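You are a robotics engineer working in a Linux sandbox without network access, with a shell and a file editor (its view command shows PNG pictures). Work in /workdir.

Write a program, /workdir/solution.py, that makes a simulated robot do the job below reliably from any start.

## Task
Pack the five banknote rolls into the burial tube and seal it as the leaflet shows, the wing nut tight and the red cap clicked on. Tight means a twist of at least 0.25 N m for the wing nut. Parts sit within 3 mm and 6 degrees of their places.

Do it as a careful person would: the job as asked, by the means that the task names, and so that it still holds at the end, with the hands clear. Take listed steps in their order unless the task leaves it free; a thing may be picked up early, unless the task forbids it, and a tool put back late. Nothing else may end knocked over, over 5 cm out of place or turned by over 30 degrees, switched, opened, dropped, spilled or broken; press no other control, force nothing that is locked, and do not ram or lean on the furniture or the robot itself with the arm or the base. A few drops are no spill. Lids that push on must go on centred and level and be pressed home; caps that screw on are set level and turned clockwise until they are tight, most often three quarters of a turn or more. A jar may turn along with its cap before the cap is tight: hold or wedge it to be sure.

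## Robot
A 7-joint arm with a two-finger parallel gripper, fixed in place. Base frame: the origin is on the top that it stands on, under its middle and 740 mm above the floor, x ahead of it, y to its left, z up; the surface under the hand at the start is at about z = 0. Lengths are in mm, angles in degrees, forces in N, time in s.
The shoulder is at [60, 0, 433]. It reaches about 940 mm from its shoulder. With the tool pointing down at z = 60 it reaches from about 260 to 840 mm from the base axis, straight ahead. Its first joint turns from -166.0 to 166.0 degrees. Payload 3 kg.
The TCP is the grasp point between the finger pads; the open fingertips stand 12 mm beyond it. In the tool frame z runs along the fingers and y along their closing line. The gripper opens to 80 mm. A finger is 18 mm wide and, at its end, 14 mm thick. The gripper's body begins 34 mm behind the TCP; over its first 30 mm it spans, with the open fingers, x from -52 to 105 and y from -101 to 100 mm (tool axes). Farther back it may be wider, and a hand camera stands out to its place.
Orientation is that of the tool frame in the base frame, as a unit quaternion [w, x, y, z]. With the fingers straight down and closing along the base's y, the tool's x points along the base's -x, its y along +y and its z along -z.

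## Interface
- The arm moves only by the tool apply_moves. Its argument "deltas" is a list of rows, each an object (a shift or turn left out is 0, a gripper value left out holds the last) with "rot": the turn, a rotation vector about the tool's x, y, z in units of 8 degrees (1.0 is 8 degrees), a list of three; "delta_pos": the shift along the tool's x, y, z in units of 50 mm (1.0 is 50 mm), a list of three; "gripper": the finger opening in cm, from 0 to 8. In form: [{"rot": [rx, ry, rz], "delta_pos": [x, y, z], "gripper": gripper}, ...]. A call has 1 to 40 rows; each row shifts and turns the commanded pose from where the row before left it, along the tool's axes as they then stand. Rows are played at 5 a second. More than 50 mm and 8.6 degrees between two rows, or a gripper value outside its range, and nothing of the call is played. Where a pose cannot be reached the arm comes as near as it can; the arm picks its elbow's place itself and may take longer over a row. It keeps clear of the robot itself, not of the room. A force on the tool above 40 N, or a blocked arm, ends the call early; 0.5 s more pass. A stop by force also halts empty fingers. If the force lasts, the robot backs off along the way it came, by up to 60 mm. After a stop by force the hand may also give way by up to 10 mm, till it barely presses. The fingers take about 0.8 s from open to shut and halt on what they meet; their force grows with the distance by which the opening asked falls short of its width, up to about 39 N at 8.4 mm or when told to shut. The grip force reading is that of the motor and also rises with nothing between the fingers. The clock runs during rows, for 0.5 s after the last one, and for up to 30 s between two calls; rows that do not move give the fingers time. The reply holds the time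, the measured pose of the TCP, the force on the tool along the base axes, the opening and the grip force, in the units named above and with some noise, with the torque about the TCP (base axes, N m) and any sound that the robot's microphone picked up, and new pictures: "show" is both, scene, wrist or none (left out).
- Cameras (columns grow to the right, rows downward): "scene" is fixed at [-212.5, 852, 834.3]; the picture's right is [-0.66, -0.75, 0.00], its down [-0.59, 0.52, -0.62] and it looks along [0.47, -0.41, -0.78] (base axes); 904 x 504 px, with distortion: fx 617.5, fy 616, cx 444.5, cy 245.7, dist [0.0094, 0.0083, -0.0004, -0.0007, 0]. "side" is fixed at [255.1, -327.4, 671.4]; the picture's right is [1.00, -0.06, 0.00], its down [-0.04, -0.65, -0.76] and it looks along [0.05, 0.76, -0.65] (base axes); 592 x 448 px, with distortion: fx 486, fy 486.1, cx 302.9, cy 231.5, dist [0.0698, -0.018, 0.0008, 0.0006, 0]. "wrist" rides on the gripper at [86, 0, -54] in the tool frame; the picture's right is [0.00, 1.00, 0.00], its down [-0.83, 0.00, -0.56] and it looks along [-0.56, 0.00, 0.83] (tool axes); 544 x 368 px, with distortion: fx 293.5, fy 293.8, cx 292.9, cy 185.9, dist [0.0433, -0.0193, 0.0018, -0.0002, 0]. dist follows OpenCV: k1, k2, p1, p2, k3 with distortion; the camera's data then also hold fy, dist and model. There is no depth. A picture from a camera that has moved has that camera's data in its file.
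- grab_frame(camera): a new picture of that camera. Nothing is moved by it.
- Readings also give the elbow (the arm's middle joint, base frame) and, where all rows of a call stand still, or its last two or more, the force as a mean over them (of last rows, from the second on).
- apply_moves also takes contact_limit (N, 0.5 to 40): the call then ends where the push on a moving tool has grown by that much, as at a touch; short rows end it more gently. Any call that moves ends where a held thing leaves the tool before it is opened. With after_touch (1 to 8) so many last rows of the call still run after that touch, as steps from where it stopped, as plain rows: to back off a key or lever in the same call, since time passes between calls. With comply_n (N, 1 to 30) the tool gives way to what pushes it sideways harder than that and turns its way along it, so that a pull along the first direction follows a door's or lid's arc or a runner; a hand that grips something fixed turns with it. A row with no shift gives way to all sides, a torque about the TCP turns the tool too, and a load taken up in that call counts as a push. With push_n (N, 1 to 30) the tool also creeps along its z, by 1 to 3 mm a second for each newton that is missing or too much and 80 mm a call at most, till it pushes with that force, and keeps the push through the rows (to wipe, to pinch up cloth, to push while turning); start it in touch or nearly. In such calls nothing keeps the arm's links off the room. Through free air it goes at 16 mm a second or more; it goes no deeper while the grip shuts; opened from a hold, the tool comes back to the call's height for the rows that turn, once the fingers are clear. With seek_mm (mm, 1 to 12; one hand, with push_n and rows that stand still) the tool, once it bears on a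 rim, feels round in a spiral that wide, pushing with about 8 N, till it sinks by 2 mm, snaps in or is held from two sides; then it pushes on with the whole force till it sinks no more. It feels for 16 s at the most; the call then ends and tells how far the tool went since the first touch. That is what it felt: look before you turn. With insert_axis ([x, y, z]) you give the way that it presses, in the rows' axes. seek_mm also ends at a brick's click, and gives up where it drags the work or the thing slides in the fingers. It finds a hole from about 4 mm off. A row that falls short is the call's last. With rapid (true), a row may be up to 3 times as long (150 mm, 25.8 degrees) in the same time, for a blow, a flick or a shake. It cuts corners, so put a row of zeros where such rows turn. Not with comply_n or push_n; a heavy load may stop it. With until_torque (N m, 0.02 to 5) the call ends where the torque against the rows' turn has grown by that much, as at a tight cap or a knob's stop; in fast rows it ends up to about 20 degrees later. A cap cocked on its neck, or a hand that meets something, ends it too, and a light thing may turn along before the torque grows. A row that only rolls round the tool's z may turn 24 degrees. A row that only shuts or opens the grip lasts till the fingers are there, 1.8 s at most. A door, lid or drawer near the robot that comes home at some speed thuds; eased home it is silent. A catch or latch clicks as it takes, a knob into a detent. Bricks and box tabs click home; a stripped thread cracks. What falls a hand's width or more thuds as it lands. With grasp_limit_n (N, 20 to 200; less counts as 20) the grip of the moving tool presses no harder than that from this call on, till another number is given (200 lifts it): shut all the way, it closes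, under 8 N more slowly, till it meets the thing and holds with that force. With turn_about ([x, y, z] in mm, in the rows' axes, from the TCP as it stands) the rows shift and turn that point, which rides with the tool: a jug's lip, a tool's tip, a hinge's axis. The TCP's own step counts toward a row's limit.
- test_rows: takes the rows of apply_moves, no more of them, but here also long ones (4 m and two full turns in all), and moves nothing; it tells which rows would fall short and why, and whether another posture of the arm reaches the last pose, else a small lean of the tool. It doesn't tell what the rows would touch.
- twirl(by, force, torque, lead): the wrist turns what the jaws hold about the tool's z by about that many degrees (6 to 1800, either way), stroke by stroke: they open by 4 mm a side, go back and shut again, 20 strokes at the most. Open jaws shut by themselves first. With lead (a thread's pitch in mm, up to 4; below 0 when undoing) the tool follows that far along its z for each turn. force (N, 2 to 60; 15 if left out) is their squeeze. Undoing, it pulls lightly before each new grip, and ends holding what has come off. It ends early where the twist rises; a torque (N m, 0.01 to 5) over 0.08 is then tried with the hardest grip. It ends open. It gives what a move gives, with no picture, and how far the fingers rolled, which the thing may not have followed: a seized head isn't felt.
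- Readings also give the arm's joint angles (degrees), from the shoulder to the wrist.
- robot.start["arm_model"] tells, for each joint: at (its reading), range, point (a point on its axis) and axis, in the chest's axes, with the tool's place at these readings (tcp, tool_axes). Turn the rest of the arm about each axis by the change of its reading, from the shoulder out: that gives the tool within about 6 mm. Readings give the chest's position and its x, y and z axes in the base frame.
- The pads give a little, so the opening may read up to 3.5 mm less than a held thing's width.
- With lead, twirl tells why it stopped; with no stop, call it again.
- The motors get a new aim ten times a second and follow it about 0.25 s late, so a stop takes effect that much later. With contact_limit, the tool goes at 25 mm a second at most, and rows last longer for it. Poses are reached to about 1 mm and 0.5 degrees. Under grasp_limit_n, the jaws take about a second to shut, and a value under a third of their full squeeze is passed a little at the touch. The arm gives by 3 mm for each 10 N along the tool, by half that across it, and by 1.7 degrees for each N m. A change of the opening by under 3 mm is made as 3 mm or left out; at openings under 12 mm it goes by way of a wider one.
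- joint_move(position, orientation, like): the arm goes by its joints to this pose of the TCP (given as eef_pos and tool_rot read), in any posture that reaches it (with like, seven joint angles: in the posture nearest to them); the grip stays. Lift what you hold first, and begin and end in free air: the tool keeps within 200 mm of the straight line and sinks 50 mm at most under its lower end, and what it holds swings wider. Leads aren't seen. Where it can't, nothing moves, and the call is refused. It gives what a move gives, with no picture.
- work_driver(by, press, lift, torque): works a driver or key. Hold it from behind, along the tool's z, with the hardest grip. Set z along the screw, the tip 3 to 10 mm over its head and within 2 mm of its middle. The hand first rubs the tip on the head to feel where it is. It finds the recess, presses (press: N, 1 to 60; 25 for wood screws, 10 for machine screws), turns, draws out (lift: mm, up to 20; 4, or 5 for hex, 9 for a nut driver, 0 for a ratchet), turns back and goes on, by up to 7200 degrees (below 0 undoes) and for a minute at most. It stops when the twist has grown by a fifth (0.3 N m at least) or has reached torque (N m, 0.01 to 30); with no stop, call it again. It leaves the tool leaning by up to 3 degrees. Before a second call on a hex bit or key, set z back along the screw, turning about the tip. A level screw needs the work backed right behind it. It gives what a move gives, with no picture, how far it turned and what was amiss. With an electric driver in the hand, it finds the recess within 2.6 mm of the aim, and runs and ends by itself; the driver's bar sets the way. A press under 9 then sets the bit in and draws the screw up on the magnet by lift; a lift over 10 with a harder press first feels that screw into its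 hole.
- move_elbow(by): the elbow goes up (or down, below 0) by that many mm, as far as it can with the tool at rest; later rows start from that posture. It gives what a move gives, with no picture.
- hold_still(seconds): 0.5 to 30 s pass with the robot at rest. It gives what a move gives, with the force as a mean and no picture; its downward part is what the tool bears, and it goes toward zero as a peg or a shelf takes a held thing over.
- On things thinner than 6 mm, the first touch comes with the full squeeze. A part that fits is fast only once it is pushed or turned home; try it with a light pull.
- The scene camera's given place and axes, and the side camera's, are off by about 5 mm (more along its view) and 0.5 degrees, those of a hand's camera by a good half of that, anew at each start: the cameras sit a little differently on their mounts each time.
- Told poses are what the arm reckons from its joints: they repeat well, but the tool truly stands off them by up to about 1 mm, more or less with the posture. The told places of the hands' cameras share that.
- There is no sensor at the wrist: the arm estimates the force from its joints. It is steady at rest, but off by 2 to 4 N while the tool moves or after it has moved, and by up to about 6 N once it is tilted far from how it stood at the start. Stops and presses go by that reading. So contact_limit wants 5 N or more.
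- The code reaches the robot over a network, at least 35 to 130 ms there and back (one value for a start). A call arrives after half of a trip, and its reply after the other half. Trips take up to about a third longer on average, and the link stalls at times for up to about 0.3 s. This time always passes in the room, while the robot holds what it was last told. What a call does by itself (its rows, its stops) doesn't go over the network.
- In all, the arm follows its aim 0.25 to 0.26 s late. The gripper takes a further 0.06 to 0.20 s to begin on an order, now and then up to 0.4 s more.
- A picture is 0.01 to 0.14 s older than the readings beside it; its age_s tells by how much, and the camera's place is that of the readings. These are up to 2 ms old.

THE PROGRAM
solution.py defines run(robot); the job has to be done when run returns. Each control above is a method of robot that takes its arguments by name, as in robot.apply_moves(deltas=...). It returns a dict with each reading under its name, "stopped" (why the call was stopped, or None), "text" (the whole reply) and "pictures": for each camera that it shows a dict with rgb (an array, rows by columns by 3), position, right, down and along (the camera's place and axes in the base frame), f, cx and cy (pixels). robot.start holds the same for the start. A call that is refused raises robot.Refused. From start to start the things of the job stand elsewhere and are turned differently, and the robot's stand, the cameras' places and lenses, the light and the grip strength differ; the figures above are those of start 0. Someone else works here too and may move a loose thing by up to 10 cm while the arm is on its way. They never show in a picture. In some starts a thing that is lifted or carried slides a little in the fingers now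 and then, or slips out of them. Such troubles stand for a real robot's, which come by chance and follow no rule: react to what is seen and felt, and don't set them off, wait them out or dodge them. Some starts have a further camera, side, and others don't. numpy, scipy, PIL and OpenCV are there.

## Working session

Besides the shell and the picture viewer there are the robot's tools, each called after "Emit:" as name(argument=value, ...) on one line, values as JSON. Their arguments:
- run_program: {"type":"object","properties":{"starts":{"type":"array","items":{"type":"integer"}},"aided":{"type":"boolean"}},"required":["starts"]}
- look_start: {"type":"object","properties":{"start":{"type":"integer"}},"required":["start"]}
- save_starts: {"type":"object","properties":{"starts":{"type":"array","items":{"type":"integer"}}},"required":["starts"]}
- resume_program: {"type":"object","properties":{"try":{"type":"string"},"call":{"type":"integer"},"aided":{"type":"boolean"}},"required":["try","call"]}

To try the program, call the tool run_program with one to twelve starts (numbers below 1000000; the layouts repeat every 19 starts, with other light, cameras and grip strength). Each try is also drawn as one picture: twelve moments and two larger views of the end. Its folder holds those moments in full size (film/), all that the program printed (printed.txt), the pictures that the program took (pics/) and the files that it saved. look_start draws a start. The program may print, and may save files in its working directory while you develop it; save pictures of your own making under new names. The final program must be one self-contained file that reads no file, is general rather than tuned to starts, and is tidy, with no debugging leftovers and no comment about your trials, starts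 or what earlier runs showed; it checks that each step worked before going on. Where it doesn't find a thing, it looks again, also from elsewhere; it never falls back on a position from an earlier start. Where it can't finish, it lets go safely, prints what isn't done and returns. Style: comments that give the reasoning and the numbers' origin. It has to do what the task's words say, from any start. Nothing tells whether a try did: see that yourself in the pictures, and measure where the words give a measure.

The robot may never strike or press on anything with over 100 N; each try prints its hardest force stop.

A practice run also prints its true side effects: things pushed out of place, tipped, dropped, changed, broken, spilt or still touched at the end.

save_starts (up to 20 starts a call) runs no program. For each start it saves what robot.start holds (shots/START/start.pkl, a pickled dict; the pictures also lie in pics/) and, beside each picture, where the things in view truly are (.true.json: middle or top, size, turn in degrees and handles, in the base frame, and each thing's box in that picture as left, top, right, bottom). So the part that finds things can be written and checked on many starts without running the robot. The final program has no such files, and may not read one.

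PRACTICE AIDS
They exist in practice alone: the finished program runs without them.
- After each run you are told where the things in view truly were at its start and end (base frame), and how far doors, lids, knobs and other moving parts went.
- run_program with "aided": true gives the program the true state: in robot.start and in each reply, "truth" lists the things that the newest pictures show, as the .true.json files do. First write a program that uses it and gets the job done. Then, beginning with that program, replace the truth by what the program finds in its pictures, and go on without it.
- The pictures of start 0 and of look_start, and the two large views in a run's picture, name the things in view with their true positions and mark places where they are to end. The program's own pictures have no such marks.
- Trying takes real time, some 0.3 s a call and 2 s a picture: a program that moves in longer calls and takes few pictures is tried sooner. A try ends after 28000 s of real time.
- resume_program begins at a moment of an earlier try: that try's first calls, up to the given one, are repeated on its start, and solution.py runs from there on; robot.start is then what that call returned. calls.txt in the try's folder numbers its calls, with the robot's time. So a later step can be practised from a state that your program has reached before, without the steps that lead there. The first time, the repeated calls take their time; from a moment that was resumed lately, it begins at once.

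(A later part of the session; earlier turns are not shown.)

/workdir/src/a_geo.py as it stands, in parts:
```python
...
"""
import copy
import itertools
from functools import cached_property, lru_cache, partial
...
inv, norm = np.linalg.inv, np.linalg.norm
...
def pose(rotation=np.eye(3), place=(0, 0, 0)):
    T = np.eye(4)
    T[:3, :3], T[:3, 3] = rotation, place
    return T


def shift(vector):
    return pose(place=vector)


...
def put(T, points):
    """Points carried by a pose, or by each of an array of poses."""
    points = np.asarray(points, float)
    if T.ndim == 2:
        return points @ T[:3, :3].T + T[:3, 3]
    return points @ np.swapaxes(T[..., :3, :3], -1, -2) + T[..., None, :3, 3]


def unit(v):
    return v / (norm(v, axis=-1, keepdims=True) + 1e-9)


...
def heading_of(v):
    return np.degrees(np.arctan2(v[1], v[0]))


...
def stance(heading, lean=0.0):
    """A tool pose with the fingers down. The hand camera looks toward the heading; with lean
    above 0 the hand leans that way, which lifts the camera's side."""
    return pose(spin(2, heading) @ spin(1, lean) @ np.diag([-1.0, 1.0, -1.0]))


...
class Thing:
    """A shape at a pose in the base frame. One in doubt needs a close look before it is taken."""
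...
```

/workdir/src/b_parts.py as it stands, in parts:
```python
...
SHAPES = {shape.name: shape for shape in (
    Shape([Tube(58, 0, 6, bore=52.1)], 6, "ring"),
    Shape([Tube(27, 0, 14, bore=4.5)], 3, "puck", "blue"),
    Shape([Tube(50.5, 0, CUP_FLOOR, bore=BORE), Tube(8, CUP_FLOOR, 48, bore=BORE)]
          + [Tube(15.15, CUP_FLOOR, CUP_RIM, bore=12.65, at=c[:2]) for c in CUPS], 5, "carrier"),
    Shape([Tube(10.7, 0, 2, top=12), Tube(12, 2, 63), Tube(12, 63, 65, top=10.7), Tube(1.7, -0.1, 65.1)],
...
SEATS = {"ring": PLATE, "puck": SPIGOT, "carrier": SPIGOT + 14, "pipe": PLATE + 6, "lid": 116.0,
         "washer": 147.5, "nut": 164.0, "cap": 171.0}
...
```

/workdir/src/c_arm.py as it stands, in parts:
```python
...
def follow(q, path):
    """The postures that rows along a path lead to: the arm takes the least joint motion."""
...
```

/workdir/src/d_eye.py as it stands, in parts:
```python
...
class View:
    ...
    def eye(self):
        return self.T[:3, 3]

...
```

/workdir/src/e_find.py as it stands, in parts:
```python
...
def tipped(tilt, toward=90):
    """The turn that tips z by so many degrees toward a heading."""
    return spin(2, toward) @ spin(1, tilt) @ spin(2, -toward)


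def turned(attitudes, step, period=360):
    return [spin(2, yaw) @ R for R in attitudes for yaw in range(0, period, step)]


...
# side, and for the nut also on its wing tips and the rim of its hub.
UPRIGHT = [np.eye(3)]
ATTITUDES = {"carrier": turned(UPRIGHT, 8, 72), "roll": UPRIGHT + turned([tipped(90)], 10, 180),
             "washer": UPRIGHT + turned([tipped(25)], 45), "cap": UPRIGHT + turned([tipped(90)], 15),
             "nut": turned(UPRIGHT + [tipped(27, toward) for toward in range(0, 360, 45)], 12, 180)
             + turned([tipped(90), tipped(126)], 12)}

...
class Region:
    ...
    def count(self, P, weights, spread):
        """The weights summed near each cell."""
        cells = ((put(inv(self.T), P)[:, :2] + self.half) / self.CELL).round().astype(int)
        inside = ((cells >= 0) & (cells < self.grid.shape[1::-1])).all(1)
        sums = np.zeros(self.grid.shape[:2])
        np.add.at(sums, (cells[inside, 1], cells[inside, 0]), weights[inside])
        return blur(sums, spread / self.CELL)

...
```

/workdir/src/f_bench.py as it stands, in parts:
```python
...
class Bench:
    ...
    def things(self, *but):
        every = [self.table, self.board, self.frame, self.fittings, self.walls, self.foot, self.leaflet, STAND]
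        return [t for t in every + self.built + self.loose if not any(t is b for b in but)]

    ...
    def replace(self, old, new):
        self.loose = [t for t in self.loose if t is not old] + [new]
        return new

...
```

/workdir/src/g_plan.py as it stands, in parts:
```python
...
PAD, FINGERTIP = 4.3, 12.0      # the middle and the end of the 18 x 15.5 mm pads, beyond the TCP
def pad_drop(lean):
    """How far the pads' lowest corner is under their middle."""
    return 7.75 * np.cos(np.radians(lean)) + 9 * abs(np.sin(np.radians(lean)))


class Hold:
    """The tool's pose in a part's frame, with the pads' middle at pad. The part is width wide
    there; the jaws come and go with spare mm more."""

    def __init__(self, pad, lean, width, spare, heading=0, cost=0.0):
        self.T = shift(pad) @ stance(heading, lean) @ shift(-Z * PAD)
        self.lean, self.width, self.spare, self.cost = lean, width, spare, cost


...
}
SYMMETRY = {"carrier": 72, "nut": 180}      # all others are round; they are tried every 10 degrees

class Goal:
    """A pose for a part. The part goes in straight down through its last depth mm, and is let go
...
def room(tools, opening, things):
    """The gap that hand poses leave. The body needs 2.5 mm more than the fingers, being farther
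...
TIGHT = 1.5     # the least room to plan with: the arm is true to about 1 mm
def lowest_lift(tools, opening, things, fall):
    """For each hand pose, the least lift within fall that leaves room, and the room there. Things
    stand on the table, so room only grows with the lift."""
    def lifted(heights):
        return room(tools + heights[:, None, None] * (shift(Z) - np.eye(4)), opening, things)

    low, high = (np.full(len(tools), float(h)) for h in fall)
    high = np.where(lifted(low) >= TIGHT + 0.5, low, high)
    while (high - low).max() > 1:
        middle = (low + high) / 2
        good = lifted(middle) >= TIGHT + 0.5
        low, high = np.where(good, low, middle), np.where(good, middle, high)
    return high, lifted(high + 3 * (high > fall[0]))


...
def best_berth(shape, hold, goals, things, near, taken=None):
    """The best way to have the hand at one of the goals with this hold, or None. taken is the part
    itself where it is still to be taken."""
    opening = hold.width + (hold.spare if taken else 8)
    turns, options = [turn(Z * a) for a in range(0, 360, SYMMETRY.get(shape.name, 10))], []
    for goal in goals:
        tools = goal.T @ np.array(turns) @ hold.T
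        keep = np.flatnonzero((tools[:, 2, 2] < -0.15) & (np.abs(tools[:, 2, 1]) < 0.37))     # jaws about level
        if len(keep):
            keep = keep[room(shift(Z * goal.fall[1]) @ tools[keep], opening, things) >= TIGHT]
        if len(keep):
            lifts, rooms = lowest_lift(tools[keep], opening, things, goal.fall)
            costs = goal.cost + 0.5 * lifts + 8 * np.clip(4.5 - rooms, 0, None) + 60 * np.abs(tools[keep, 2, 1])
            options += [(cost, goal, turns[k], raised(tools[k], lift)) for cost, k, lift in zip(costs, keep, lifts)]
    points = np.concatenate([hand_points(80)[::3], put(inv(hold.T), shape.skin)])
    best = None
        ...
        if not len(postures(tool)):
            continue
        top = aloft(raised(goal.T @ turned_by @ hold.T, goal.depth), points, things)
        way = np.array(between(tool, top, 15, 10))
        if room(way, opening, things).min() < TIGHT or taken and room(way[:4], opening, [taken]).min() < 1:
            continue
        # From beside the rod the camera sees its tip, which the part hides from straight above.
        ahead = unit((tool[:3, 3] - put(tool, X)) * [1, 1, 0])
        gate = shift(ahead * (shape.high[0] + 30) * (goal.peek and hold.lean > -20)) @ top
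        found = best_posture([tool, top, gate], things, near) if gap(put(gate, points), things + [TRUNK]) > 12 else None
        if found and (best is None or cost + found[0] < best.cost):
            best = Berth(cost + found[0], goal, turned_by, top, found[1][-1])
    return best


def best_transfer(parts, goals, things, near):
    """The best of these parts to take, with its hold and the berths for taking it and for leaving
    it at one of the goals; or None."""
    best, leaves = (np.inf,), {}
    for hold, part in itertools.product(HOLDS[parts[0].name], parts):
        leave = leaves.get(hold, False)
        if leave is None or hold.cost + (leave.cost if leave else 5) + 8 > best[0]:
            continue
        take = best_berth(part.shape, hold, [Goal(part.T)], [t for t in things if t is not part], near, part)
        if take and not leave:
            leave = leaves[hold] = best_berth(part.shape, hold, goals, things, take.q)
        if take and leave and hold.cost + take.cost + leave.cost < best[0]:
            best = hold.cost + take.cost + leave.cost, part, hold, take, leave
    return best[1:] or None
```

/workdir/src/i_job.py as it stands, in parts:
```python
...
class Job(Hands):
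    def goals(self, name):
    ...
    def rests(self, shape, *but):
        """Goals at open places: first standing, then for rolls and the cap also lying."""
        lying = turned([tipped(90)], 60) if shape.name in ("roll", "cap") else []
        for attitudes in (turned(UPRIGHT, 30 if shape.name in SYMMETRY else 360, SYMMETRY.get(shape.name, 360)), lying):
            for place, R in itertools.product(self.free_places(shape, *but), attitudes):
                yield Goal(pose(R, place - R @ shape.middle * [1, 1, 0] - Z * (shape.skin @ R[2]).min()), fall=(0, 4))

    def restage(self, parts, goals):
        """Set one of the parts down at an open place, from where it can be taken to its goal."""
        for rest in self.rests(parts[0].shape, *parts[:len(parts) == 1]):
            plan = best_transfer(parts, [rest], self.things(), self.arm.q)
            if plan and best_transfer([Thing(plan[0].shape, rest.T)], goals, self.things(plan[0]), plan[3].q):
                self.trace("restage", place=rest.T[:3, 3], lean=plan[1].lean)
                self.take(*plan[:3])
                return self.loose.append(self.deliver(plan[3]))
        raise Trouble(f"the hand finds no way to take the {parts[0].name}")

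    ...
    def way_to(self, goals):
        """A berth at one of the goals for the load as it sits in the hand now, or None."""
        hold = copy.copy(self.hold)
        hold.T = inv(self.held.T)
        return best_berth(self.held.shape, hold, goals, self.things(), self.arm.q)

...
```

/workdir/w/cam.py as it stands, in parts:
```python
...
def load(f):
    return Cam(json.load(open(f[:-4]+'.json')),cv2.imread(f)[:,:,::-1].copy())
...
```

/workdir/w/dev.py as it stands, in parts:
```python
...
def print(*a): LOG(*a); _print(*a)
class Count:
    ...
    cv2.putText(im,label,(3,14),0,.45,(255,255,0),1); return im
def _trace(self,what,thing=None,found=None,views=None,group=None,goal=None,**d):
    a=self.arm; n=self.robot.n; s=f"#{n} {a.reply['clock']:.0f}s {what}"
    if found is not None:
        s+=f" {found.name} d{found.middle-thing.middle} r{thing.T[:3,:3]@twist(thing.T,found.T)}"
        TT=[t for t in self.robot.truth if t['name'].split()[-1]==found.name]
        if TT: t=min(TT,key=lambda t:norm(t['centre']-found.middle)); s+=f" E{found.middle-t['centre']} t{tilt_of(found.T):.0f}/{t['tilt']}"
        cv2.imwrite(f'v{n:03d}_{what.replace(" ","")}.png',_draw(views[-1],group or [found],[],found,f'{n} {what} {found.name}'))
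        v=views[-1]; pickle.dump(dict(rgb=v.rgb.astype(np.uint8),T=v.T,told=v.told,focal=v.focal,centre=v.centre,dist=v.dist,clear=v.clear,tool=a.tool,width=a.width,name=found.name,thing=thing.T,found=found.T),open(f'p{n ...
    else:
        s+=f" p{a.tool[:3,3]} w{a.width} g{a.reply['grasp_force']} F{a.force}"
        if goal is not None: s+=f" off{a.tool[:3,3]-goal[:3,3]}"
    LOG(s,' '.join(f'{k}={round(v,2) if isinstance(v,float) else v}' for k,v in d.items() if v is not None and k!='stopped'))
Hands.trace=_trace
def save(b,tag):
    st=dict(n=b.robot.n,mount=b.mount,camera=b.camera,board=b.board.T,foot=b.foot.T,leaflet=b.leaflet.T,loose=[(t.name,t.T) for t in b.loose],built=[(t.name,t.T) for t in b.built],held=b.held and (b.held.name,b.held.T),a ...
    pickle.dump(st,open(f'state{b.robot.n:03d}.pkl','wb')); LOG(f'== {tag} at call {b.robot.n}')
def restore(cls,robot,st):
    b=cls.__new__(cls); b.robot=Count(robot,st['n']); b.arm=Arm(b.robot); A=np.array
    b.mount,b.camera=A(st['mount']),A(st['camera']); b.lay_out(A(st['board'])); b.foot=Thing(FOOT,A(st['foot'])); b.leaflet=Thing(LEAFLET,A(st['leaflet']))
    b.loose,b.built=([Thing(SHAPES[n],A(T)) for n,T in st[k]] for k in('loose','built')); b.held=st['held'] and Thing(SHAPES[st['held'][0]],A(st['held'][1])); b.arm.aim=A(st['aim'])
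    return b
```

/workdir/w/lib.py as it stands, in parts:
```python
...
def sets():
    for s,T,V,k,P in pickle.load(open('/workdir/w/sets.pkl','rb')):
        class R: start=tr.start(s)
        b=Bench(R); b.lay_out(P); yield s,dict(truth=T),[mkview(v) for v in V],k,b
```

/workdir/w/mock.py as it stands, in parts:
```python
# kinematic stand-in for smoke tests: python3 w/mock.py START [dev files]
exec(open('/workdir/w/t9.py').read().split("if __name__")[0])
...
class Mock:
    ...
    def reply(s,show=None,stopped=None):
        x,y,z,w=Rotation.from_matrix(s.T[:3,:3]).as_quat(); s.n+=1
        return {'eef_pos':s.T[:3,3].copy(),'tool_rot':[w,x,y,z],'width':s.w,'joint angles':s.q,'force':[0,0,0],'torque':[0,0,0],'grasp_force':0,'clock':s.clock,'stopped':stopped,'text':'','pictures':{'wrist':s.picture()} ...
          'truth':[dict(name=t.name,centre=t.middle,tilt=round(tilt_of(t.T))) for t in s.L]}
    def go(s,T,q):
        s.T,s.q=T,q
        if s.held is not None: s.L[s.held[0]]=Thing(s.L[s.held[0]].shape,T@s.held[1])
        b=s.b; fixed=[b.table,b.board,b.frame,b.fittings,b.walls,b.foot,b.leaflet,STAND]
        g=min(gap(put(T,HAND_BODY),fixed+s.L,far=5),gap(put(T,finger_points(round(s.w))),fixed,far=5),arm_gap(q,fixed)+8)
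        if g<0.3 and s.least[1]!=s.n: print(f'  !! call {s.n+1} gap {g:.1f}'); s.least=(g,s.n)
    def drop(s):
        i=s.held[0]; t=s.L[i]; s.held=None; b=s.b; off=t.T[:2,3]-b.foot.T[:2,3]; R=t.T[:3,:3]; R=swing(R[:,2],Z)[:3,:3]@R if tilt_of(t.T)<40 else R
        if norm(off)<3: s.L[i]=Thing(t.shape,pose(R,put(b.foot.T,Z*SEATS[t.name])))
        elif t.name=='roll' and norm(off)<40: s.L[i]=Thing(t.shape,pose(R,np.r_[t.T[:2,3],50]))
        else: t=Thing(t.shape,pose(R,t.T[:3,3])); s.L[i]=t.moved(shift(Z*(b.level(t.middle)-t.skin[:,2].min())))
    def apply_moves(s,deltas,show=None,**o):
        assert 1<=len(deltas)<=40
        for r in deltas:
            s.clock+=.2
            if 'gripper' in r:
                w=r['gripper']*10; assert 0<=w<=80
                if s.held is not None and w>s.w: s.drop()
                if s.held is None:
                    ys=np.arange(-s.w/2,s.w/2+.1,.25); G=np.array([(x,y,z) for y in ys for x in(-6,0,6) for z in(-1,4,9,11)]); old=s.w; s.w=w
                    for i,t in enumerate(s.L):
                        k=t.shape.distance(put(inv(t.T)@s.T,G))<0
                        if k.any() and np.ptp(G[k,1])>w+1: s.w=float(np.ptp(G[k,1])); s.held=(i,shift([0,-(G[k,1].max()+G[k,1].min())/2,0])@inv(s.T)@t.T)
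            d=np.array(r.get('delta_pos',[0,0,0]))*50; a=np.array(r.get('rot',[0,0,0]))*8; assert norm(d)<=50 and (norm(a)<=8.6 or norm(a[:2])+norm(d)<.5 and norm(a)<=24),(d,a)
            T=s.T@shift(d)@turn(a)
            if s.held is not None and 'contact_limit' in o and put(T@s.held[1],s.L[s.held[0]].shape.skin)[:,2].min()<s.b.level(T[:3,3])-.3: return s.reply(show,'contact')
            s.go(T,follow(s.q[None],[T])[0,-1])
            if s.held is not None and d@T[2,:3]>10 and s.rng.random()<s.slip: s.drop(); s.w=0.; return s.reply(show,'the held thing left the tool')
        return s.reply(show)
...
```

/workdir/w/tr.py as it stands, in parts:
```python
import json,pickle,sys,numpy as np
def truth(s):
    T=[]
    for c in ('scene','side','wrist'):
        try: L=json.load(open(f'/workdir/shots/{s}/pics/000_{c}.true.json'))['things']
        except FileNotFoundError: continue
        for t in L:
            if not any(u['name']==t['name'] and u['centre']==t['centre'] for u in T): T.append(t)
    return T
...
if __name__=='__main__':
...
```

View /workdir/w/m.png

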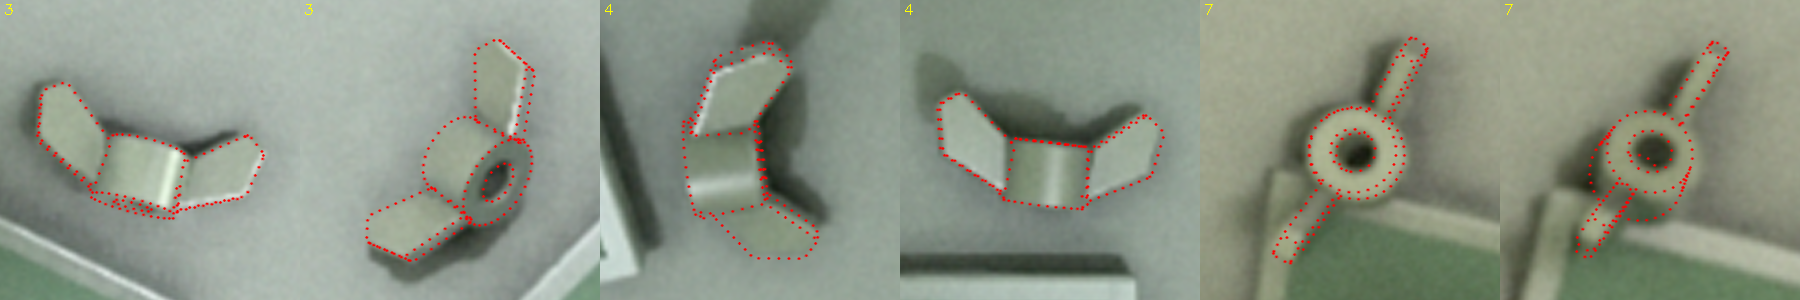

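```bash
cd /workdir; export OMP_NUM_THREADS=1 OPENBLAS_NUM_THREADS=1; python3 - <<'E'
def sub(f,a,b):
    s=open(f).read(); assert s.count(a)==1,(f,a,s.count(a)); open(f,'w').write(s.replace(a,b))
f='src/g_plan.py'; s=open(f).read(); i=s.index('class Hold:'); j=s.index('SYMMETRY =')
s=s[:i]+'''def pinch(pad, lean, heading=0):
    """The hand pose that has the pads' middle at a point."""
    return shift(pad) @ stance(heading, lean) @ shift(-Z * PAD)


class Hold:
    """The tool's pose in a part's frame. The part is width wide there; the jaws come and go with
    spare mm more."""

    def __init__(self, T, width, spare=14, cost=0.0):
        self.T, self.width, self.spare, self.cost = T, width, spare, cost


# With the fingers straight down the rod would strike the palm long before the big parts are home.
# Leaning by about 40 degrees lets it pass between the palm and the camera. Lying parts are taken
# with the hand leaning one way, so that it leans the other way once they stand; a lean of 90 only
# serves to lay them down elsewhere.
STEEP = (38, 43, 47)
HOLDS = {
    "ring": [Hold(pinch((0, y, pad_drop(a) - 2), a), 6, 16) for a in STEEP for y in (-55, 55)],
    "puck": [Hold(pinch((2, 0, pad_drop(a) + z), a), 54, cost=4 * z) for a in STEEP[:2] + (0, 20, -20) for z in (2, 5)],
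    "carrier": [Hold(pinch((1, 0, 42), a, heading), 16) for a in STEEP[:2] for heading in range(0, 72, 12)],
    "roll": [Hold(pinch((2 * np.sign(a), 0, 57 if abs(a) < 40 else 52), a), 24, 13, 0.2 * abs(a))
             for a in (12, 24, 34, 44, 62, 0, -28, -43, -52)] + [Hold(pinch((0, 0, 32.5), 90), 24, 13, 20)],
    "pipe": [Hold(pinch((0, y, 104), a), 3, 16) for a in STEEP[:2] for y in (-53.6, 53.6)],
    "lid": [Hold(pinch((1, 0, pad_drop(a) + 18), a), 41) for a in STEEP[:2]],
    "washer": [Hold(pinch((0, 0, pad_drop(a) + 1.6), a), 30, cost=0.5 * abs(a)) for a in (0, 10, -10, 20, -20, 30)],
    "nut": [Hold(pinch((0, 0, pad_drop(0) + 1.6), 0), 18)],
    "cap": [Hold(pinch((6 * np.sign(a), 0, 15), a), 15, cost=0.3 * abs(a)) for a in (-43, -50, -58, 62, 70)]
    + [Hold(pinch((0, 0, 20), 0), 15), Hold(pinch((2.5, 0, 11), 90), 15, cost=20)],
}
'''+s[j:]
s=s.replace('(goal.peek and hold.lean > -20)','(goal.peek and tool[2, 0] > -0.35)').replace('while (high - low).max() > 1:','while (high - low).max() > 0.4:')
s=s.replace('''def best_transfer(parts, goals, things, near):''','''def nut_holds(nut, things):
    """Holds for a nut however it lies or leans: level jaws across its hub or its wing tips, as low
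    as there is room. Best are those where both points of contact lie well inside the pads."""
    holds = []
    for touch in np.array([(0, 9, 7), (24.5, 0, 16)]):
        P = put(nut.T, [touch, touch * [-1, -1, 1]])
        span = P[0] - P[1]
        for side, lean in itertools.product((90, -90), (-26, -13, 0, 15, 30, 40, 48)):
            ahead = np.cross(Z, unit(span))
            tools = np.array([pinch(P.mean(0) + ahead * way, lean, heading_of(span) + side) for way in (0, -3, 3)])
            lifts, clear = lowest_lift(tools, norm(span[:2]) + 14, things, (0, 12))
            tools[:, 2, 3] += lifts
            inside = ([9, 7.75] - np.abs(put(inv(tools), P)[..., ::2] - [0, PAD])).min((1, 2)) * (clear >= TIGHT)
            if inside.max() > 1 and abs(unit(span)[2]) < 0.37:      # steeper, it would slide on the pads
                holds.append(Hold(inv(nut.T) @ tools[inside.argmax()], norm(span[:2]), cost=40 - 5 * inside.max()))
    return holds


def best_transfer(parts, goals, things, near):''')
s=s.replace('''    best, leaves = (np.inf,), {}
    for hold, part in itertools.product(HOLDS[parts[0].name], parts):''','''    best, leaves, holds = (np.inf,), {}, HOLDS[parts[0].name]
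    if parts[0].name == "nut":
        holds = holds + nut_holds(parts[0], [t for t in things if t is not parts[0]])
    for hold, part in itertools.product(holds, parts):''')
open(f,'w').write(s)
sub('src/i_job.py','''        hold = copy.copy(self.hold)
        hold.T = inv(self.held.T)
        return best_berth(self.held.shape, hold, goals, self.things(), self.arm.q)''','''        return best_berth(self.held.shape, Hold(inv(self.held.T), self.hold.width), goals, self.things(), self.arm.q)''')
sub('src/a_geo.py','import copy\n','')
s=open('src/i_job.py').read().replace('lean=plan[1].lean','hold=plan[1]'); open('src/i_job.py','w').write(s)
sub('w/dev.py',"def _trace(self,what,thing=None,found=None,views=None,group=None,goal=None,**d):\n","def LEAN(h): return round(float(np.degrees(np.arctan2(h.T[2,0],-h.T[2,2]))))\ndef _trace(self,what,thing=None,found=None,views=None,group=None,goal=None,hold=None,**d):\n    if hold: d['lean']=LEAN(hold); d['w']=float(hold.width)\n")
E
cat > w/t17.py <<'E'
exec(open('/workdir/w/lib.py').read())
O=pickle.load(open('w/odd.pkl','rb'))
def LEAN(h): return round(float(np.degrees(np.arctan2(h.T[2,0],-h.T[2,2]))))
for s,d,V,k,b in sets():
    b.__class__=Job; n='nut'
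    if (s,n) not in O: continue
    th=Thing(SHAPES[n],O[s,n]); b.loose=[th]; b.built=[Thing(SHAPES[x],b.foot.T@shift(Z*SEATS[x])) for x in ('ring','puck','carrier','pipe','lid','washer')]
    t0=time.time(); p=best_transfer([th],b.goals(n),b.things(),b.arm.q); print(s,'plan',p and (LEAN(p[1]),p[1].width,p[2].cost,p[3].cost),round(time.time()-t0))
    for h in nut_holds(th,b.things(th)):
        a=best_berth(th.shape,h,[Goal(th.T)],b.things(th),b.arm.q,th); l=a and best_berth(th.shape,h,b.goals(n),b.things(th),b.arm.q); print('      ',LEAN(h),round(h.width),round(h.cost),a and round(a.cost),l and round(l.cost),end=';')
    print()
E
python3 w/t17.py
```

```text
3 plan (-77, np.float64(48.99754625316769), np.float64(44.26637762241009), np.float64(26.244061219548087)) 1
       -151 49 24 84 None;       -138 49 23 72 None;       -125 49 17 46 None;       -110 49 24 39 None;       -95 49 25 36 None;       -85 49 29 40 None;       -77 49 26 44 29;       99 49 24 46 None;       112 49 23 51 None;       125 49 17 54 None;       140 49 24 69 None;       155 49 25 115 None;       165 49 29 None None;
4 plan (-75, np.float64(47.5254436695277), np.float64(44.80593096664453), np.float64(22.311981689689592)) 2
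       -116 48 32 45 None;       -103 48 31 40 None;       -90 48 31 14 None;       -75 48 32 45 27;       -60 48 31 68 22;       -50 48 35 None None;       -42 48 32 None None;       64 48 32 53 15;       77 48 31 52 36;       90 48 31 36 None;       105 48 32 54 None;       120 48 31 53 None;       130 48 35 61 None;
7 plan (-25, np.float64(17.99338354619092), np.float64(29.560176083402474), np.float64(20.215657189688113)) 3
       -25 18 32 30 16;       -10 18 30 46 11;       5 18 31 43 10;       15 18 28 44 15;       -1 18 28 59 9;       12 18 30 50 13;       25 18 32 31 18;
```

```bash
cd /workdir; export OMP_NUM_THREADS=1 OPENBLAS_NUM_THREADS=1; python3 - <<'E'
def sub(f,a,b):
    s=open(f).read(); assert s.count(a)==1,(f,a,s.count(a)); open(f,'w').write(s.replace(a,b))
sub('src/g_plan.py','(tools[:, 2, 2] < -0.15)','(tools[:, 2, 2] < 0.1)')
sub('src/i_job.py','''        """Goals at open places: first standing, then for rolls and the cap also lying."""
        lying = turned([tipped(90)], 60) if shape.name in ("roll", "cap") else []
''','''        """Goals at open places: first standing, then also lying for the parts that can."""
        lying = turned([tipped(LYING[shape.name])], 60) if shape.name in LYING else []
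''')
sub('src/e_find.py','''UPRIGHT = [np.eye(3)]
''','''UPRIGHT, LYING = [np.eye(3)], {"roll": 90, "cap": 90, "nut": 126}
''')
sub('src/e_find.py','tipped(90), tipped(126)]','tipped(90), tipped(LYING["nut"])]')
m='w/mock.py'
sub(m,"s.L[i]=Thing(t.shape,pose(R,put(b.foot.T,Z*SEATS[t.name])))","s.L[i]=Thing(t.shape,pose(R,put(b.foot.T,Z*(SEATS[t.name]-(t.name=='nut')*min(7.5,s.turned/288)))))")
sub(m,"'torque':[0,0,0]","'torque':[0,0,max(0,s.turned-2160)*.02+s.rng.normal()*.1]")
sub(m,"            s.go(T,follow(s.q[None],[T])[0,-1])\n","""            if 'contact_limit' in o and s.w<1 and T[2,3]<213.9: return s.reply(show,'contact')
            s.go(T,follow(s.q[None],[T])[0,-1])
            if s.held is not None and s.L[s.held[0]].name=='nut' and norm(d)<.5 and a[2]>1:
                s.turned+=a[2]
                if 'until_torque' in o and (s.turned>2175 or s.rng.random()<.01): return s.reply(show,'torque')
""")
sub('w/dev.py','Hands.trace=_trace\n','''Hands.trace=_trace
_persist=Job.persist
def _p(self,name,work): _persist(self,name,work); save(self,name)
Job.persist=_p
_run=run
def run(robot): _run(Count(robot))
''')
sub('w/dev.py',"    b.loose,b.built=","    b.hold=None; b.loose,b.built=")
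sub('w/dev.py',"loose=[(t.name,t.T) for t in b.loose],built=[(t.name,t.T) for t in b.built]","loose=[(t.name,t.T,t.doubt) for t in b.loose],built=[(t.name,t.T,False) for t in b.built]")
sub('w/dev.py',"[Thing(SHAPES[n],A(T)) for n,T in st[k]]","[Thing(SHAPES[x[0]],A(x[1]),*x[2:]) for x in st[k]]")
E
(timeout 560 python3 w/mock.py 12 w/dev.py > /tmp/o0 2>&1 & timeout 560 python3 w/mock.py 3 w/dev.py > /tmp/o1 2>&1; wait); tail -n 20 /tmp/o0 /tmp/o1 | cut -c1-400
```

```text
==> /tmp/o0 <==
Trouble with the cap: the hand finds no way to take the cap.
Trouble with the cap: the hand finds no way to take the cap.
Trouble with the cap: the hand finds no way to take the cap.
Trouble with the cap: the hand finds no way to take the cap.
Trouble with the cap: the hand finds no way to take the cap.
Trouble with the cap: the hand finds no way to take the cap.
Trouble with the cap: the hand finds no way to take the cap.
Stopped: seven attempts with the cap failed. Not done: put the cap on, click the cap home.
end 404 calls 159 s [('ring', 0.0, 0.0, 10.0), ('puck', 0.0, 0.0, 24.0), ('carrier', 0.0, 0.0, 38.0), ('roll', -29.0, 20.0, 42.0), ('roll', 36.0, -0.0, 42.0), ('roll', -28.0, -21.0, 42.0), ('roll', 11.0, 33.0, 42.0), ('roll', 11.0, -34.0, 42.0), ('pipe', 0.0, 0.0, 16.0), ('lid', 0.0, 0.0, 116.0), ('washer', 0.0, 0.0, 148.0), ('nut', 0.0, 0.0, 156.0), ('cap', 132.0, -276.0, -1.0)]

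==> /tmp/o1 <==
Trouble with the nut: there is no room to take the nut.
Trouble with the nut: there is no room to take the nut.
The cap is not yet as it should be.
Trouble with the cap: the cap is nowhere to be seen.
Trouble with the cap: the cap is nowhere to be seen.
Trouble with the cap: the cap is nowhere to be seen.
Trouble with the cap: the cap is nowhere to be seen.
Trouble with the cap: the cap is nowhere to be seen.
Trouble with the cap: the cap is nowhere to be seen.
Stopped: seven attempts with the cap failed. Not done: put the cap on, click the cap home.
end 618 calls 235 s [('ring', 0.0, 0.0, 10.0), ('puck', 0.0, 0.0, 24.0), ('carrier', 0.0, 0.0, 38.0), ('roll', 35.0, -0.0, 42.0), ('roll', -29.0, -21.0, 42.0), ('roll', -29.0, 20.0, 42.0), ('roll', 11.0, -34.0, 42.0), ('roll', 11.0, 33.0, 42.0), ('pipe', 0.0, 0.0, 16.0), ('lid', 0.0, 0.0, 116.0), ('washer', 0.0, 0.0, 148.0), ('nut', 0.0, 0.0, 156.0), ('cap', 0.0, 0.0, 171.0)]
```

```bash
cd /workdir && ls src w && wc -l src/* && cat src/a_geo.py src/b_parts.py
```

```text
src:
a_geo.py
b_parts.py
c_arm.py
d_eye.py
e_find.py
f_bench.py
g_plan.py
h_hand.py
i_job.py

w:
base.py
build.py
cam.py
d1.py
d2.py
d3.py
dev.py
e1.py
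e2.py
e3.py
e4.py
emb.py
kin.py
l0.png
l1.png
l2.png
l3.png
lib.py
m.png
m2.png
meas.py
mock.py
mos.py
odd.pkl
sc0.png
sc12.png
sc16.png
sc4.png
sc8.png
sets.pkl
state.py
t1.py
t10.py
t11.py
t12.py
t13.py
t14.py
t15.py
t16.py
t17.py
t2.py
t3.py
t4.py
t5.py
t6.py
t7.py
t8.py
t9.py
tr.py
  291 src/a_geo.py
   59 src/b_parts.py
  289 src/c_arm.py
  204 src/d_eye.py
  235 src/e_find.py
  200 src/f_bench.py
  167 src/g_plan.py
  171 src/h_hand.py
  337 src/i_job.py
 1953 total
"""Pack five banknote rolls into the burial tube and seal it, in the leaflet's order:
seal ring, drying puck, roll carrier, rolls, pipe, lid, washer, wing nut, red cap.

Every part is a small solid model. The models are fitted to the edges in the hand camera's
pictures, and the same models keep the hand and the arm clear of things. Sizes of parts and of
the hand were measured in close pictures. Units: mm, degrees, N; poses are 4 x 4 matrices.
"""
import itertools
from functools import cached_property, lru_cache, partial

import cv2
import numpy as np
from scipy.spatial import ConvexHull
from scipy.spatial.transform import Rotation

X, Y, Z = np.eye(3)
inv, norm = np.linalg.inv, np.linalg.norm


class Trouble(Exception):
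    """A step did not work as planned; it may be tried again after a new look."""


# ---------------------------------------------------------------------------------------------
# Poses

def pose(rotation=np.eye(3), place=(0, 0, 0)):
    T = np.eye(4)
    T[:3, :3], T[:3, 3] = rotation, place
    return T


def shift(vector):
    return pose(place=vector)


def turn(vector):
    """The pose of a rotation vector in degrees."""
    return pose(Rotation.from_rotvec(vector, degrees=True).as_matrix())


def spin(axis, angle):
    """Rotation matrices about a coordinate axis (0, 1 or 2), for any array of angles."""
    c, s = np.cos(np.radians(angle)), np.sin(np.radians(angle))
    i, j = (axis + 1) % 3, (axis + 2) % 3
    R = np.zeros(np.shape(angle) + (3, 3))
    R[..., axis, axis], R[..., i, i], R[..., j, j], R[..., j, i], R[..., i, j] = 1, c, c, s, -s
    return R


def put(T, points):
    """Points carried by a pose, or by each of an array of poses."""
    points = np.asarray(points, float)
    if T.ndim == 2:
        return points @ T[:3, :3].T + T[:3, 3]
    return points @ np.swapaxes(T[..., :3, :3], -1, -2) + T[..., None, :3, 3]


def unit(v):
    return v / (norm(v, axis=-1, keepdims=True) + 1e-9)


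def wrap(angle, period=360):
    return (angle + period / 2) % period - period / 2


def heading_of(v):
    return np.degrees(np.arctan2(v[1], v[0]))


def tilt_of(T):
    return np.degrees(np.arccos(np.clip(T[2, 2], -1, 1)))


def twist(A, B):
    """The rotation vector from pose A to pose B, in A's axes."""
    return Rotation.from_matrix(A[:3, :3].T @ B[:3, :3]).as_rotvec(degrees=True)


def swing(a, b):
    """The shortest turn that takes direction a to direction b."""
    axis = np.cross(a, b)
    return turn(unit(axis) * np.degrees(np.arctan2(norm(axis), np.dot(a, b))))


def about(point, T):
    """The motion T made about a point instead of the origin."""
    return shift(point) @ T @ shift(-np.asarray(point))


def raised(T, height):
    return shift(Z * height) @ T


def between(A, B, stride, sweep):
    """Poses after A up to B, no more than stride mm and sweep degrees apart."""
    way, bend = B[:3, 3] - A[:3, 3], twist(A, B)
    count = max(1, int(np.ceil(max(norm(way) / stride, norm(bend) / sweep) - 1e-6)))
    return [shift(way * k / count) @ A @ turn(bend * k / count) for k in range(1, count + 1)]


def stance(heading, lean=0.0):
    """A tool pose with the fingers down. The hand camera looks toward the heading; with lean
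    above 0 the hand leans that way, which lifts the camera's side."""
    return pose(spin(2, heading) @ spin(1, lean) @ np.diag([-1.0, 1.0, -1.0]))


# ---------------------------------------------------------------------------------------------
# Solids

def line_points(a, b, pitch):
    """Points along a line, short of its ends, with their tangents."""
    a, b = np.asarray(a, float), np.asarray(b, float)
    count = max(1, int(norm(b - a) / pitch))
    return a + np.outer((np.arange(count) + 0.5) / count, b - a), np.tile(unit(b - a), (count, 1))


class Tube:
    """A rod, ring or cone along z: radius below (and on top), from z0 to z1, with a bore."""

    def __init__(self, radius, z0, z1, bore=0.0, top=None, at=(0.0, 0.0)):
        self.radius, self.z0, self.z1, self.bore, self.at = radius, z0, z1, bore, np.array(at)
        self.slope = 0.0 if top is None else (top - radius) / (z1 - z0)

    def radius_at(self, z):
        return self.radius + self.slope * (z - self.z0)

    def distance(self, P):
        rho, z = np.hypot(P[..., 0] - self.at[0], P[..., 1] - self.at[1]), P[..., 2]
        side = rho - (self.radius_at(np.clip(z, self.z0, self.z1)) if self.slope else self.radius)
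        if self.bore:
            side = np.maximum(side, self.bore - rho)
        end = np.maximum(self.z0 - z, z - self.z1)
        return np.where((side > 0) & (end > 0), np.hypot(side, end), np.maximum(side, end))

    def blocks(self, P, D, grow):
        """Whether the lines from P to P + D pass through the solid, grown by so much."""
        p, d = P[:, :2] - self.at, D[:, :2]
        a, b = (d * d).sum(1) + 1e-9, (p * d).sum(1)
        radius = min(self.radius, self.radius_at(self.z1)) + grow
        half = np.sqrt(np.maximum(b * b - a * ((p * p).sum(1) - radius ** 2), 0))
        ends = (np.array([[self.z0 - grow], [self.z1 + grow]]) - P[:, 2]) / (D[:, 2] + 1e-9)
        first = np.maximum(np.maximum((-b - half) / a, ends.min(0)), 0)
        last = np.minimum(np.minimum((-b + half) / a, ends.max(0)), 1)
        widest = np.maximum(norm(p + d * first[:, None], axis=1), norm(p + d * last[:, None], axis=1))
        return (first < last) & (widest > (self.bore and self.bore - grow))

    def creases(self, pitch):
        for z in (self.z0, self.z1):
            for r in filter(None, (self.radius_at(z), self.bore)):
                a = np.linspace(0, 2 * np.pi, max(12, int(2 * np.pi * r / pitch)), endpoint=False)
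                out = np.c_[np.cos(a), np.sin(a), 0 * a]
                yield np.r_[self.at, z] + r * out, np.cross(Z, out)

    def limbs(self, eye, pitch):
        """The two lines where the round side turns away from the eye."""
        off = eye[:2] - self.at
        cosine = self.radius_at(eye[2]) / (norm(off) + 1e-9)
        if abs(cosine) < 1:
            for a in np.arctan2(off[1], off[0]) + np.arccos(cosine) * np.array([1, -1]):
                out = np.array([np.cos(a), np.sin(a)])
                ends = [np.r_[self.at + out * self.radius_at(z), z] for z in (self.z0, self.z1)]
                yield line_points(*ends, pitch)


class Block:
    """The convex solid round some corners. Its distance errs on the near side."""

    def __init__(self, corners):
        self.corners = np.array(corners, float)
        self.planes = np.unique(ConvexHull(self.corners).equations.round(4) + 0.0, axis=0)

    def distance(self, P):
        flat = self.planes[:, :3] @ P.reshape(-1, 3).T + self.planes[:, 3:]
        return flat.max(0).reshape(P.shape[:-1])

    def blocks(self, P, D, grow):
        outside, rate = self.planes[:, :3] @ P.T + self.planes[:, 3:] - grow, self.planes[:, :3] @ D.T + 1e-9
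        meets = -outside / rate
        return np.where(rate < 0, meets, 0).max(0, initial=0) < np.where(rate > 0, meets, 1).min(0, initial=1)

    def creases(self, pitch):
        on = np.abs(self.corners @ self.planes[:, :3].T + self.planes[:, 3]) < 0.1
        for i, j in itertools.combinations(range(len(on)), 2):
            if (on[i] & on[j]).sum() >= 2:
                yield line_points(self.corners[i], self.corners[j], pitch)

    def limbs(self, eye, pitch):
        return ()


def box(xs, ys, zs):
    return Block(list(itertools.product(xs, ys, zs)))


def prism(outline, ys):
    """An outline of (x, z) points drawn out along y."""
    return Block([(x, y, z) for x, z in outline for y in ys])


def rectangle(half_x, half_y, z, x=0.0, y=0.0):
    corners = [(x + i * half_x, y + j * half_y, z) for i, j in ((1, 1), (-1, 1), (-1, -1), (1, -1))]
    return list(zip(corners, corners[1:] + corners[:1]))


def joined(pieces):
    return tuple(np.concatenate(column) for column in zip(*pieces))


class Shape:
    """Solids that move as one. pitch is the spacing of their edge points, tint their colour;
    lines, if given, are the only edges that pictures are searched for."""

    def __init__(self, solids, pitch=50.0, name=None, tint=None, lines=None):
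        self.solids, self.pitch, self.name, self.tint = solids, pitch, name, tint
        self.skin, tangents = joined(piece for s in solids for piece in s.creases(pitch))
        self.drawn = lines is not None
        self.edges = (joined(line_points(a, b, pitch) for a, b in lines) if self.drawn
                      else (self.skin, tangents))
        extent = np.concatenate([self.skin] + [s.corners for s in solids if isinstance(s, Block)])
        self.low, self.high = extent.min(0), extent.max(0)
        self.middle = (self.low + self.high) / 2
        self.radius = norm(extent - self.middle, axis=1).max()

    def distance(self, P):
        return np.min([s.distance(P) for s in self.solids], axis=0)

    def blocks(self, P, eye, grow=-0.15):
        return np.any([s.blocks(P, eye - P, grow) for s in self.solids], axis=0)

    def outline(self, eye):
        """The edge points and tangents that an eye (in the shape's frame) can see."""
        if self.drawn:
            return self.edges
        P, T = joined([self.edges] + [p for s in self.solids for p in s.limbs(eye, self.pitch)])
        keep = ~self.blocks(P, eye) & (norm(np.cross(unit(eye - P), T), axis=1) > 0.3)
        return P[keep], T[keep]


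class Thing:
    """A shape at a pose in the base frame. One in doubt needs a close look before it is taken."""

    def __init__(self, shape, T, doubt=False):
        self.shape, self.T, self.name, self.doubt = shape, T, shape.name, doubt

    def moved(self, motion):
        return Thing(self.shape, motion @ self.T)

    @property
    def middle(self):
        return put(self.T, self.shape.middle)

    @cached_property
    def skin(self):
        return put(self.T, self.shape.skin)

    @cached_property
    def bounds(self):
        corners = put(self.T, list(itertools.product(*zip(self.shape.low, self.shape.high))))
        return corners.min(0), corners.max(0)


def gap(points, things, radii=0.0, far=40.0):
    """For each set of points (the last axis but one), the least distance to any of the things.
    Gaps wider than far are of no interest."""
    least = np.full(points.shape[:-1], far) + radii
    flat, out = points.reshape(-1, 3), least.reshape(-1)
    slack = far + np.max(radii)
    low, high = flat.min(0) - slack, flat.max(0) + slack
    for thing in things:
        shape = thing.shape
        if (thing.bounds[0] > high).any() or (thing.bounds[1] < low).any():
            continue
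        local = thing.T[:3, :3].T @ flat.T - (thing.T[:3, 3] @ thing.T[:3, :3])[:, None]
        near = np.flatnonzero(((local > shape.low[:, None] - slack)
                               & (local < shape.high[:, None] + slack)).all(0))
        if len(near):
            out[near] = np.minimum(out[near], shape.distance(local[:, near].T))
    return (least - radii).min(-1)


def hidden(points, eye, things, grow=-0.15):
    """Which points lie behind any of the things, as seen from the eye."""
    out, rays = np.zeros(len(points), bool), unit(points - eye)
    for thing in things:
        near = np.flatnonzero(norm(np.cross(rays, thing.middle - eye), axis=1) < thing.shape.radius + grow + 1)
        if len(near):
            back = inv(thing.T)
            out[near] |= thing.shape.blocks(put(back, points[near]), put(back, eye), grow)
    return out

# ---------------------------------------------------------------------------------------------
# The kit. A part's origin is the middle of its underside, with z up as in the leaflet.

BORE = 4.3                                  # all that goes on the 8 mm rod has this hole
CUPS = [put(turn(Z * 72 * k), X * 35.1) for k in range(5)]
CUP_FLOOR, CUP_RIM = 4.0, 21.5
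WING = [(9.0, 1.3), (22.8, 8.2), (24.7, 18.0), (20.3, 21.3), (8.0, 11.5)]

SHAPES = {shape.name: shape for shape in (
    Shape([Tube(58, 0, 6, bore=52.1)], 6, "ring"),
    Shape([Tube(27, 0, 14, bore=4.5)], 3, "puck", "blue"),
    Shape([Tube(50.5, 0, CUP_FLOOR, bore=BORE), Tube(8, CUP_FLOOR, 48, bore=BORE)]
          + [Tube(15.15, CUP_FLOOR, CUP_RIM, bore=12.65, at=c[:2]) for c in CUPS], 5, "carrier"),
    Shape([Tube(10.7, 0, 2, top=12), Tube(12, 2, 63), Tube(12, 63, 65, top=10.7), Tube(1.7, -0.1, 65.1)],
          2.5, "roll", "orange"),
    Shape([Tube(55.2, 0, 110, bore=52.1)], 6, "pipe"),
    Shape([Tube(51.5, 0, 10, bore=BORE), Tube(57.8, 10, 16, bore=BORE), Tube(20.5, 16, 31.5, bore=BORE)], 4, "lid"),
    Shape([Tube(15, 0, 9, bore=4.4)], 2, "washer"),
    Shape([Tube(9.5, 0, 13, bore=4.2, top=8.2), prism(WING, (-1.8, 1.8)),
           prism([(-x, z) for x, z in WING], (-1.8, 1.8))], 1.8, "nut"),
    Shape([Tube(7.4, 0, 20.5, bore=4), Tube(7.4, 20.5, 23, top=4)], 1.5, "cap", "red"))}

SMALL = ("washer", "nut", "cap")

# The foot: a square plate, the spigot that ring and pipe go round, and the rod.
PLATE, SPIGOT, ROD_TIP = 10.0, 24.0, 186.0
FOOT = Shape([box((-60, 60), (-60, 60), (0, PLATE)), Tube(51.5, PLATE, SPIGOT, top=49.3),
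              Tube(4, SPIGOT, ROD_TIP)], 5)

# Where each part's underside comes to rest, above the foot's: the heights of the parts under it.
# The nut slides down to where its thread takes, and is then screwed down onto the washer.
SEATS = {"ring": PLATE, "puck": SPIGOT, "carrier": SPIGOT + 14, "pipe": PLATE + 6, "lid": 116.0,
         "washer": 147.5, "nut": 164.0, "cap": 171.0}
NUT_DOWN, THREAD_PITCH = 156.5, 1.25        # an M8 thread

# The board's frame: the origin is on the table under its middle, x points to the leaflet, y along
# the board. Fixed on it are the foot's frame, two rails for the ring and five roll holders.
BOARD_TOP, RAIL_TOP, BOARD_HALF = 8.0, 14.0, np.array([150.0, 350.0])
FOOT_PLACE = np.array([30.0, 0.0, BOARD_TOP])
RAILS = [box((12, 128), (y - 3, y + 3), (BOARD_TOP, RAIL_TOP)) for y in (130, 190)]
HOLDERS = [Tube(17, BOARD_TOP, 16, bore=12.8, at=(x, 295)) for x in range(-110, 111, 55)]
BOARD = Shape([box((-150, 150), (-350, 350), (0, BOARD_TOP))], 10,
              lines=rectangle(144, 344, BOARD_TOP) + rectangle(68.6, 68.6, 16, 30)
              + rectangle(60.8, 60.8, 16, 30))
FRAME = Shape([box((-38.6, 98.6), (-68.6, 68.6), (BOARD_TOP, 16))], 4,
              lines=rectangle(68.6, 68.6, 16, 30) + rectangle(60.8, 60.8, 16, 30))
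FITTINGS = Shape(RAILS + HOLDERS, 6)

# The leaflet leans back at 60 degrees on a prop; the origin is under its lower edge.
CARD = [(0, -210, 5), (0, 210, 5), (148, 210, 266), (148, -210, 266)]
LEAFLET = Shape([prism([(-3, 0), (195, 0), (153, 266), (148, 266)], (-210, 210))], 10,
                lines=list(zip(CARD, CARD[1:] + CARD[:1])))
LEAFLET_PLACE = np.array([169.5, 0.0, 0.0])

# The table, and the two walls of the corner it stands in (the board's frame).
TABLE = Shape([box((-1500, 1500), (-1500, 1500), (-300, 0))], 500)
WALLS = Shape([box((365, 900), (-1500, 1500), (0, 1500)), box((-1500, 900), (620, 1200), (0, 1500))], 500)
```

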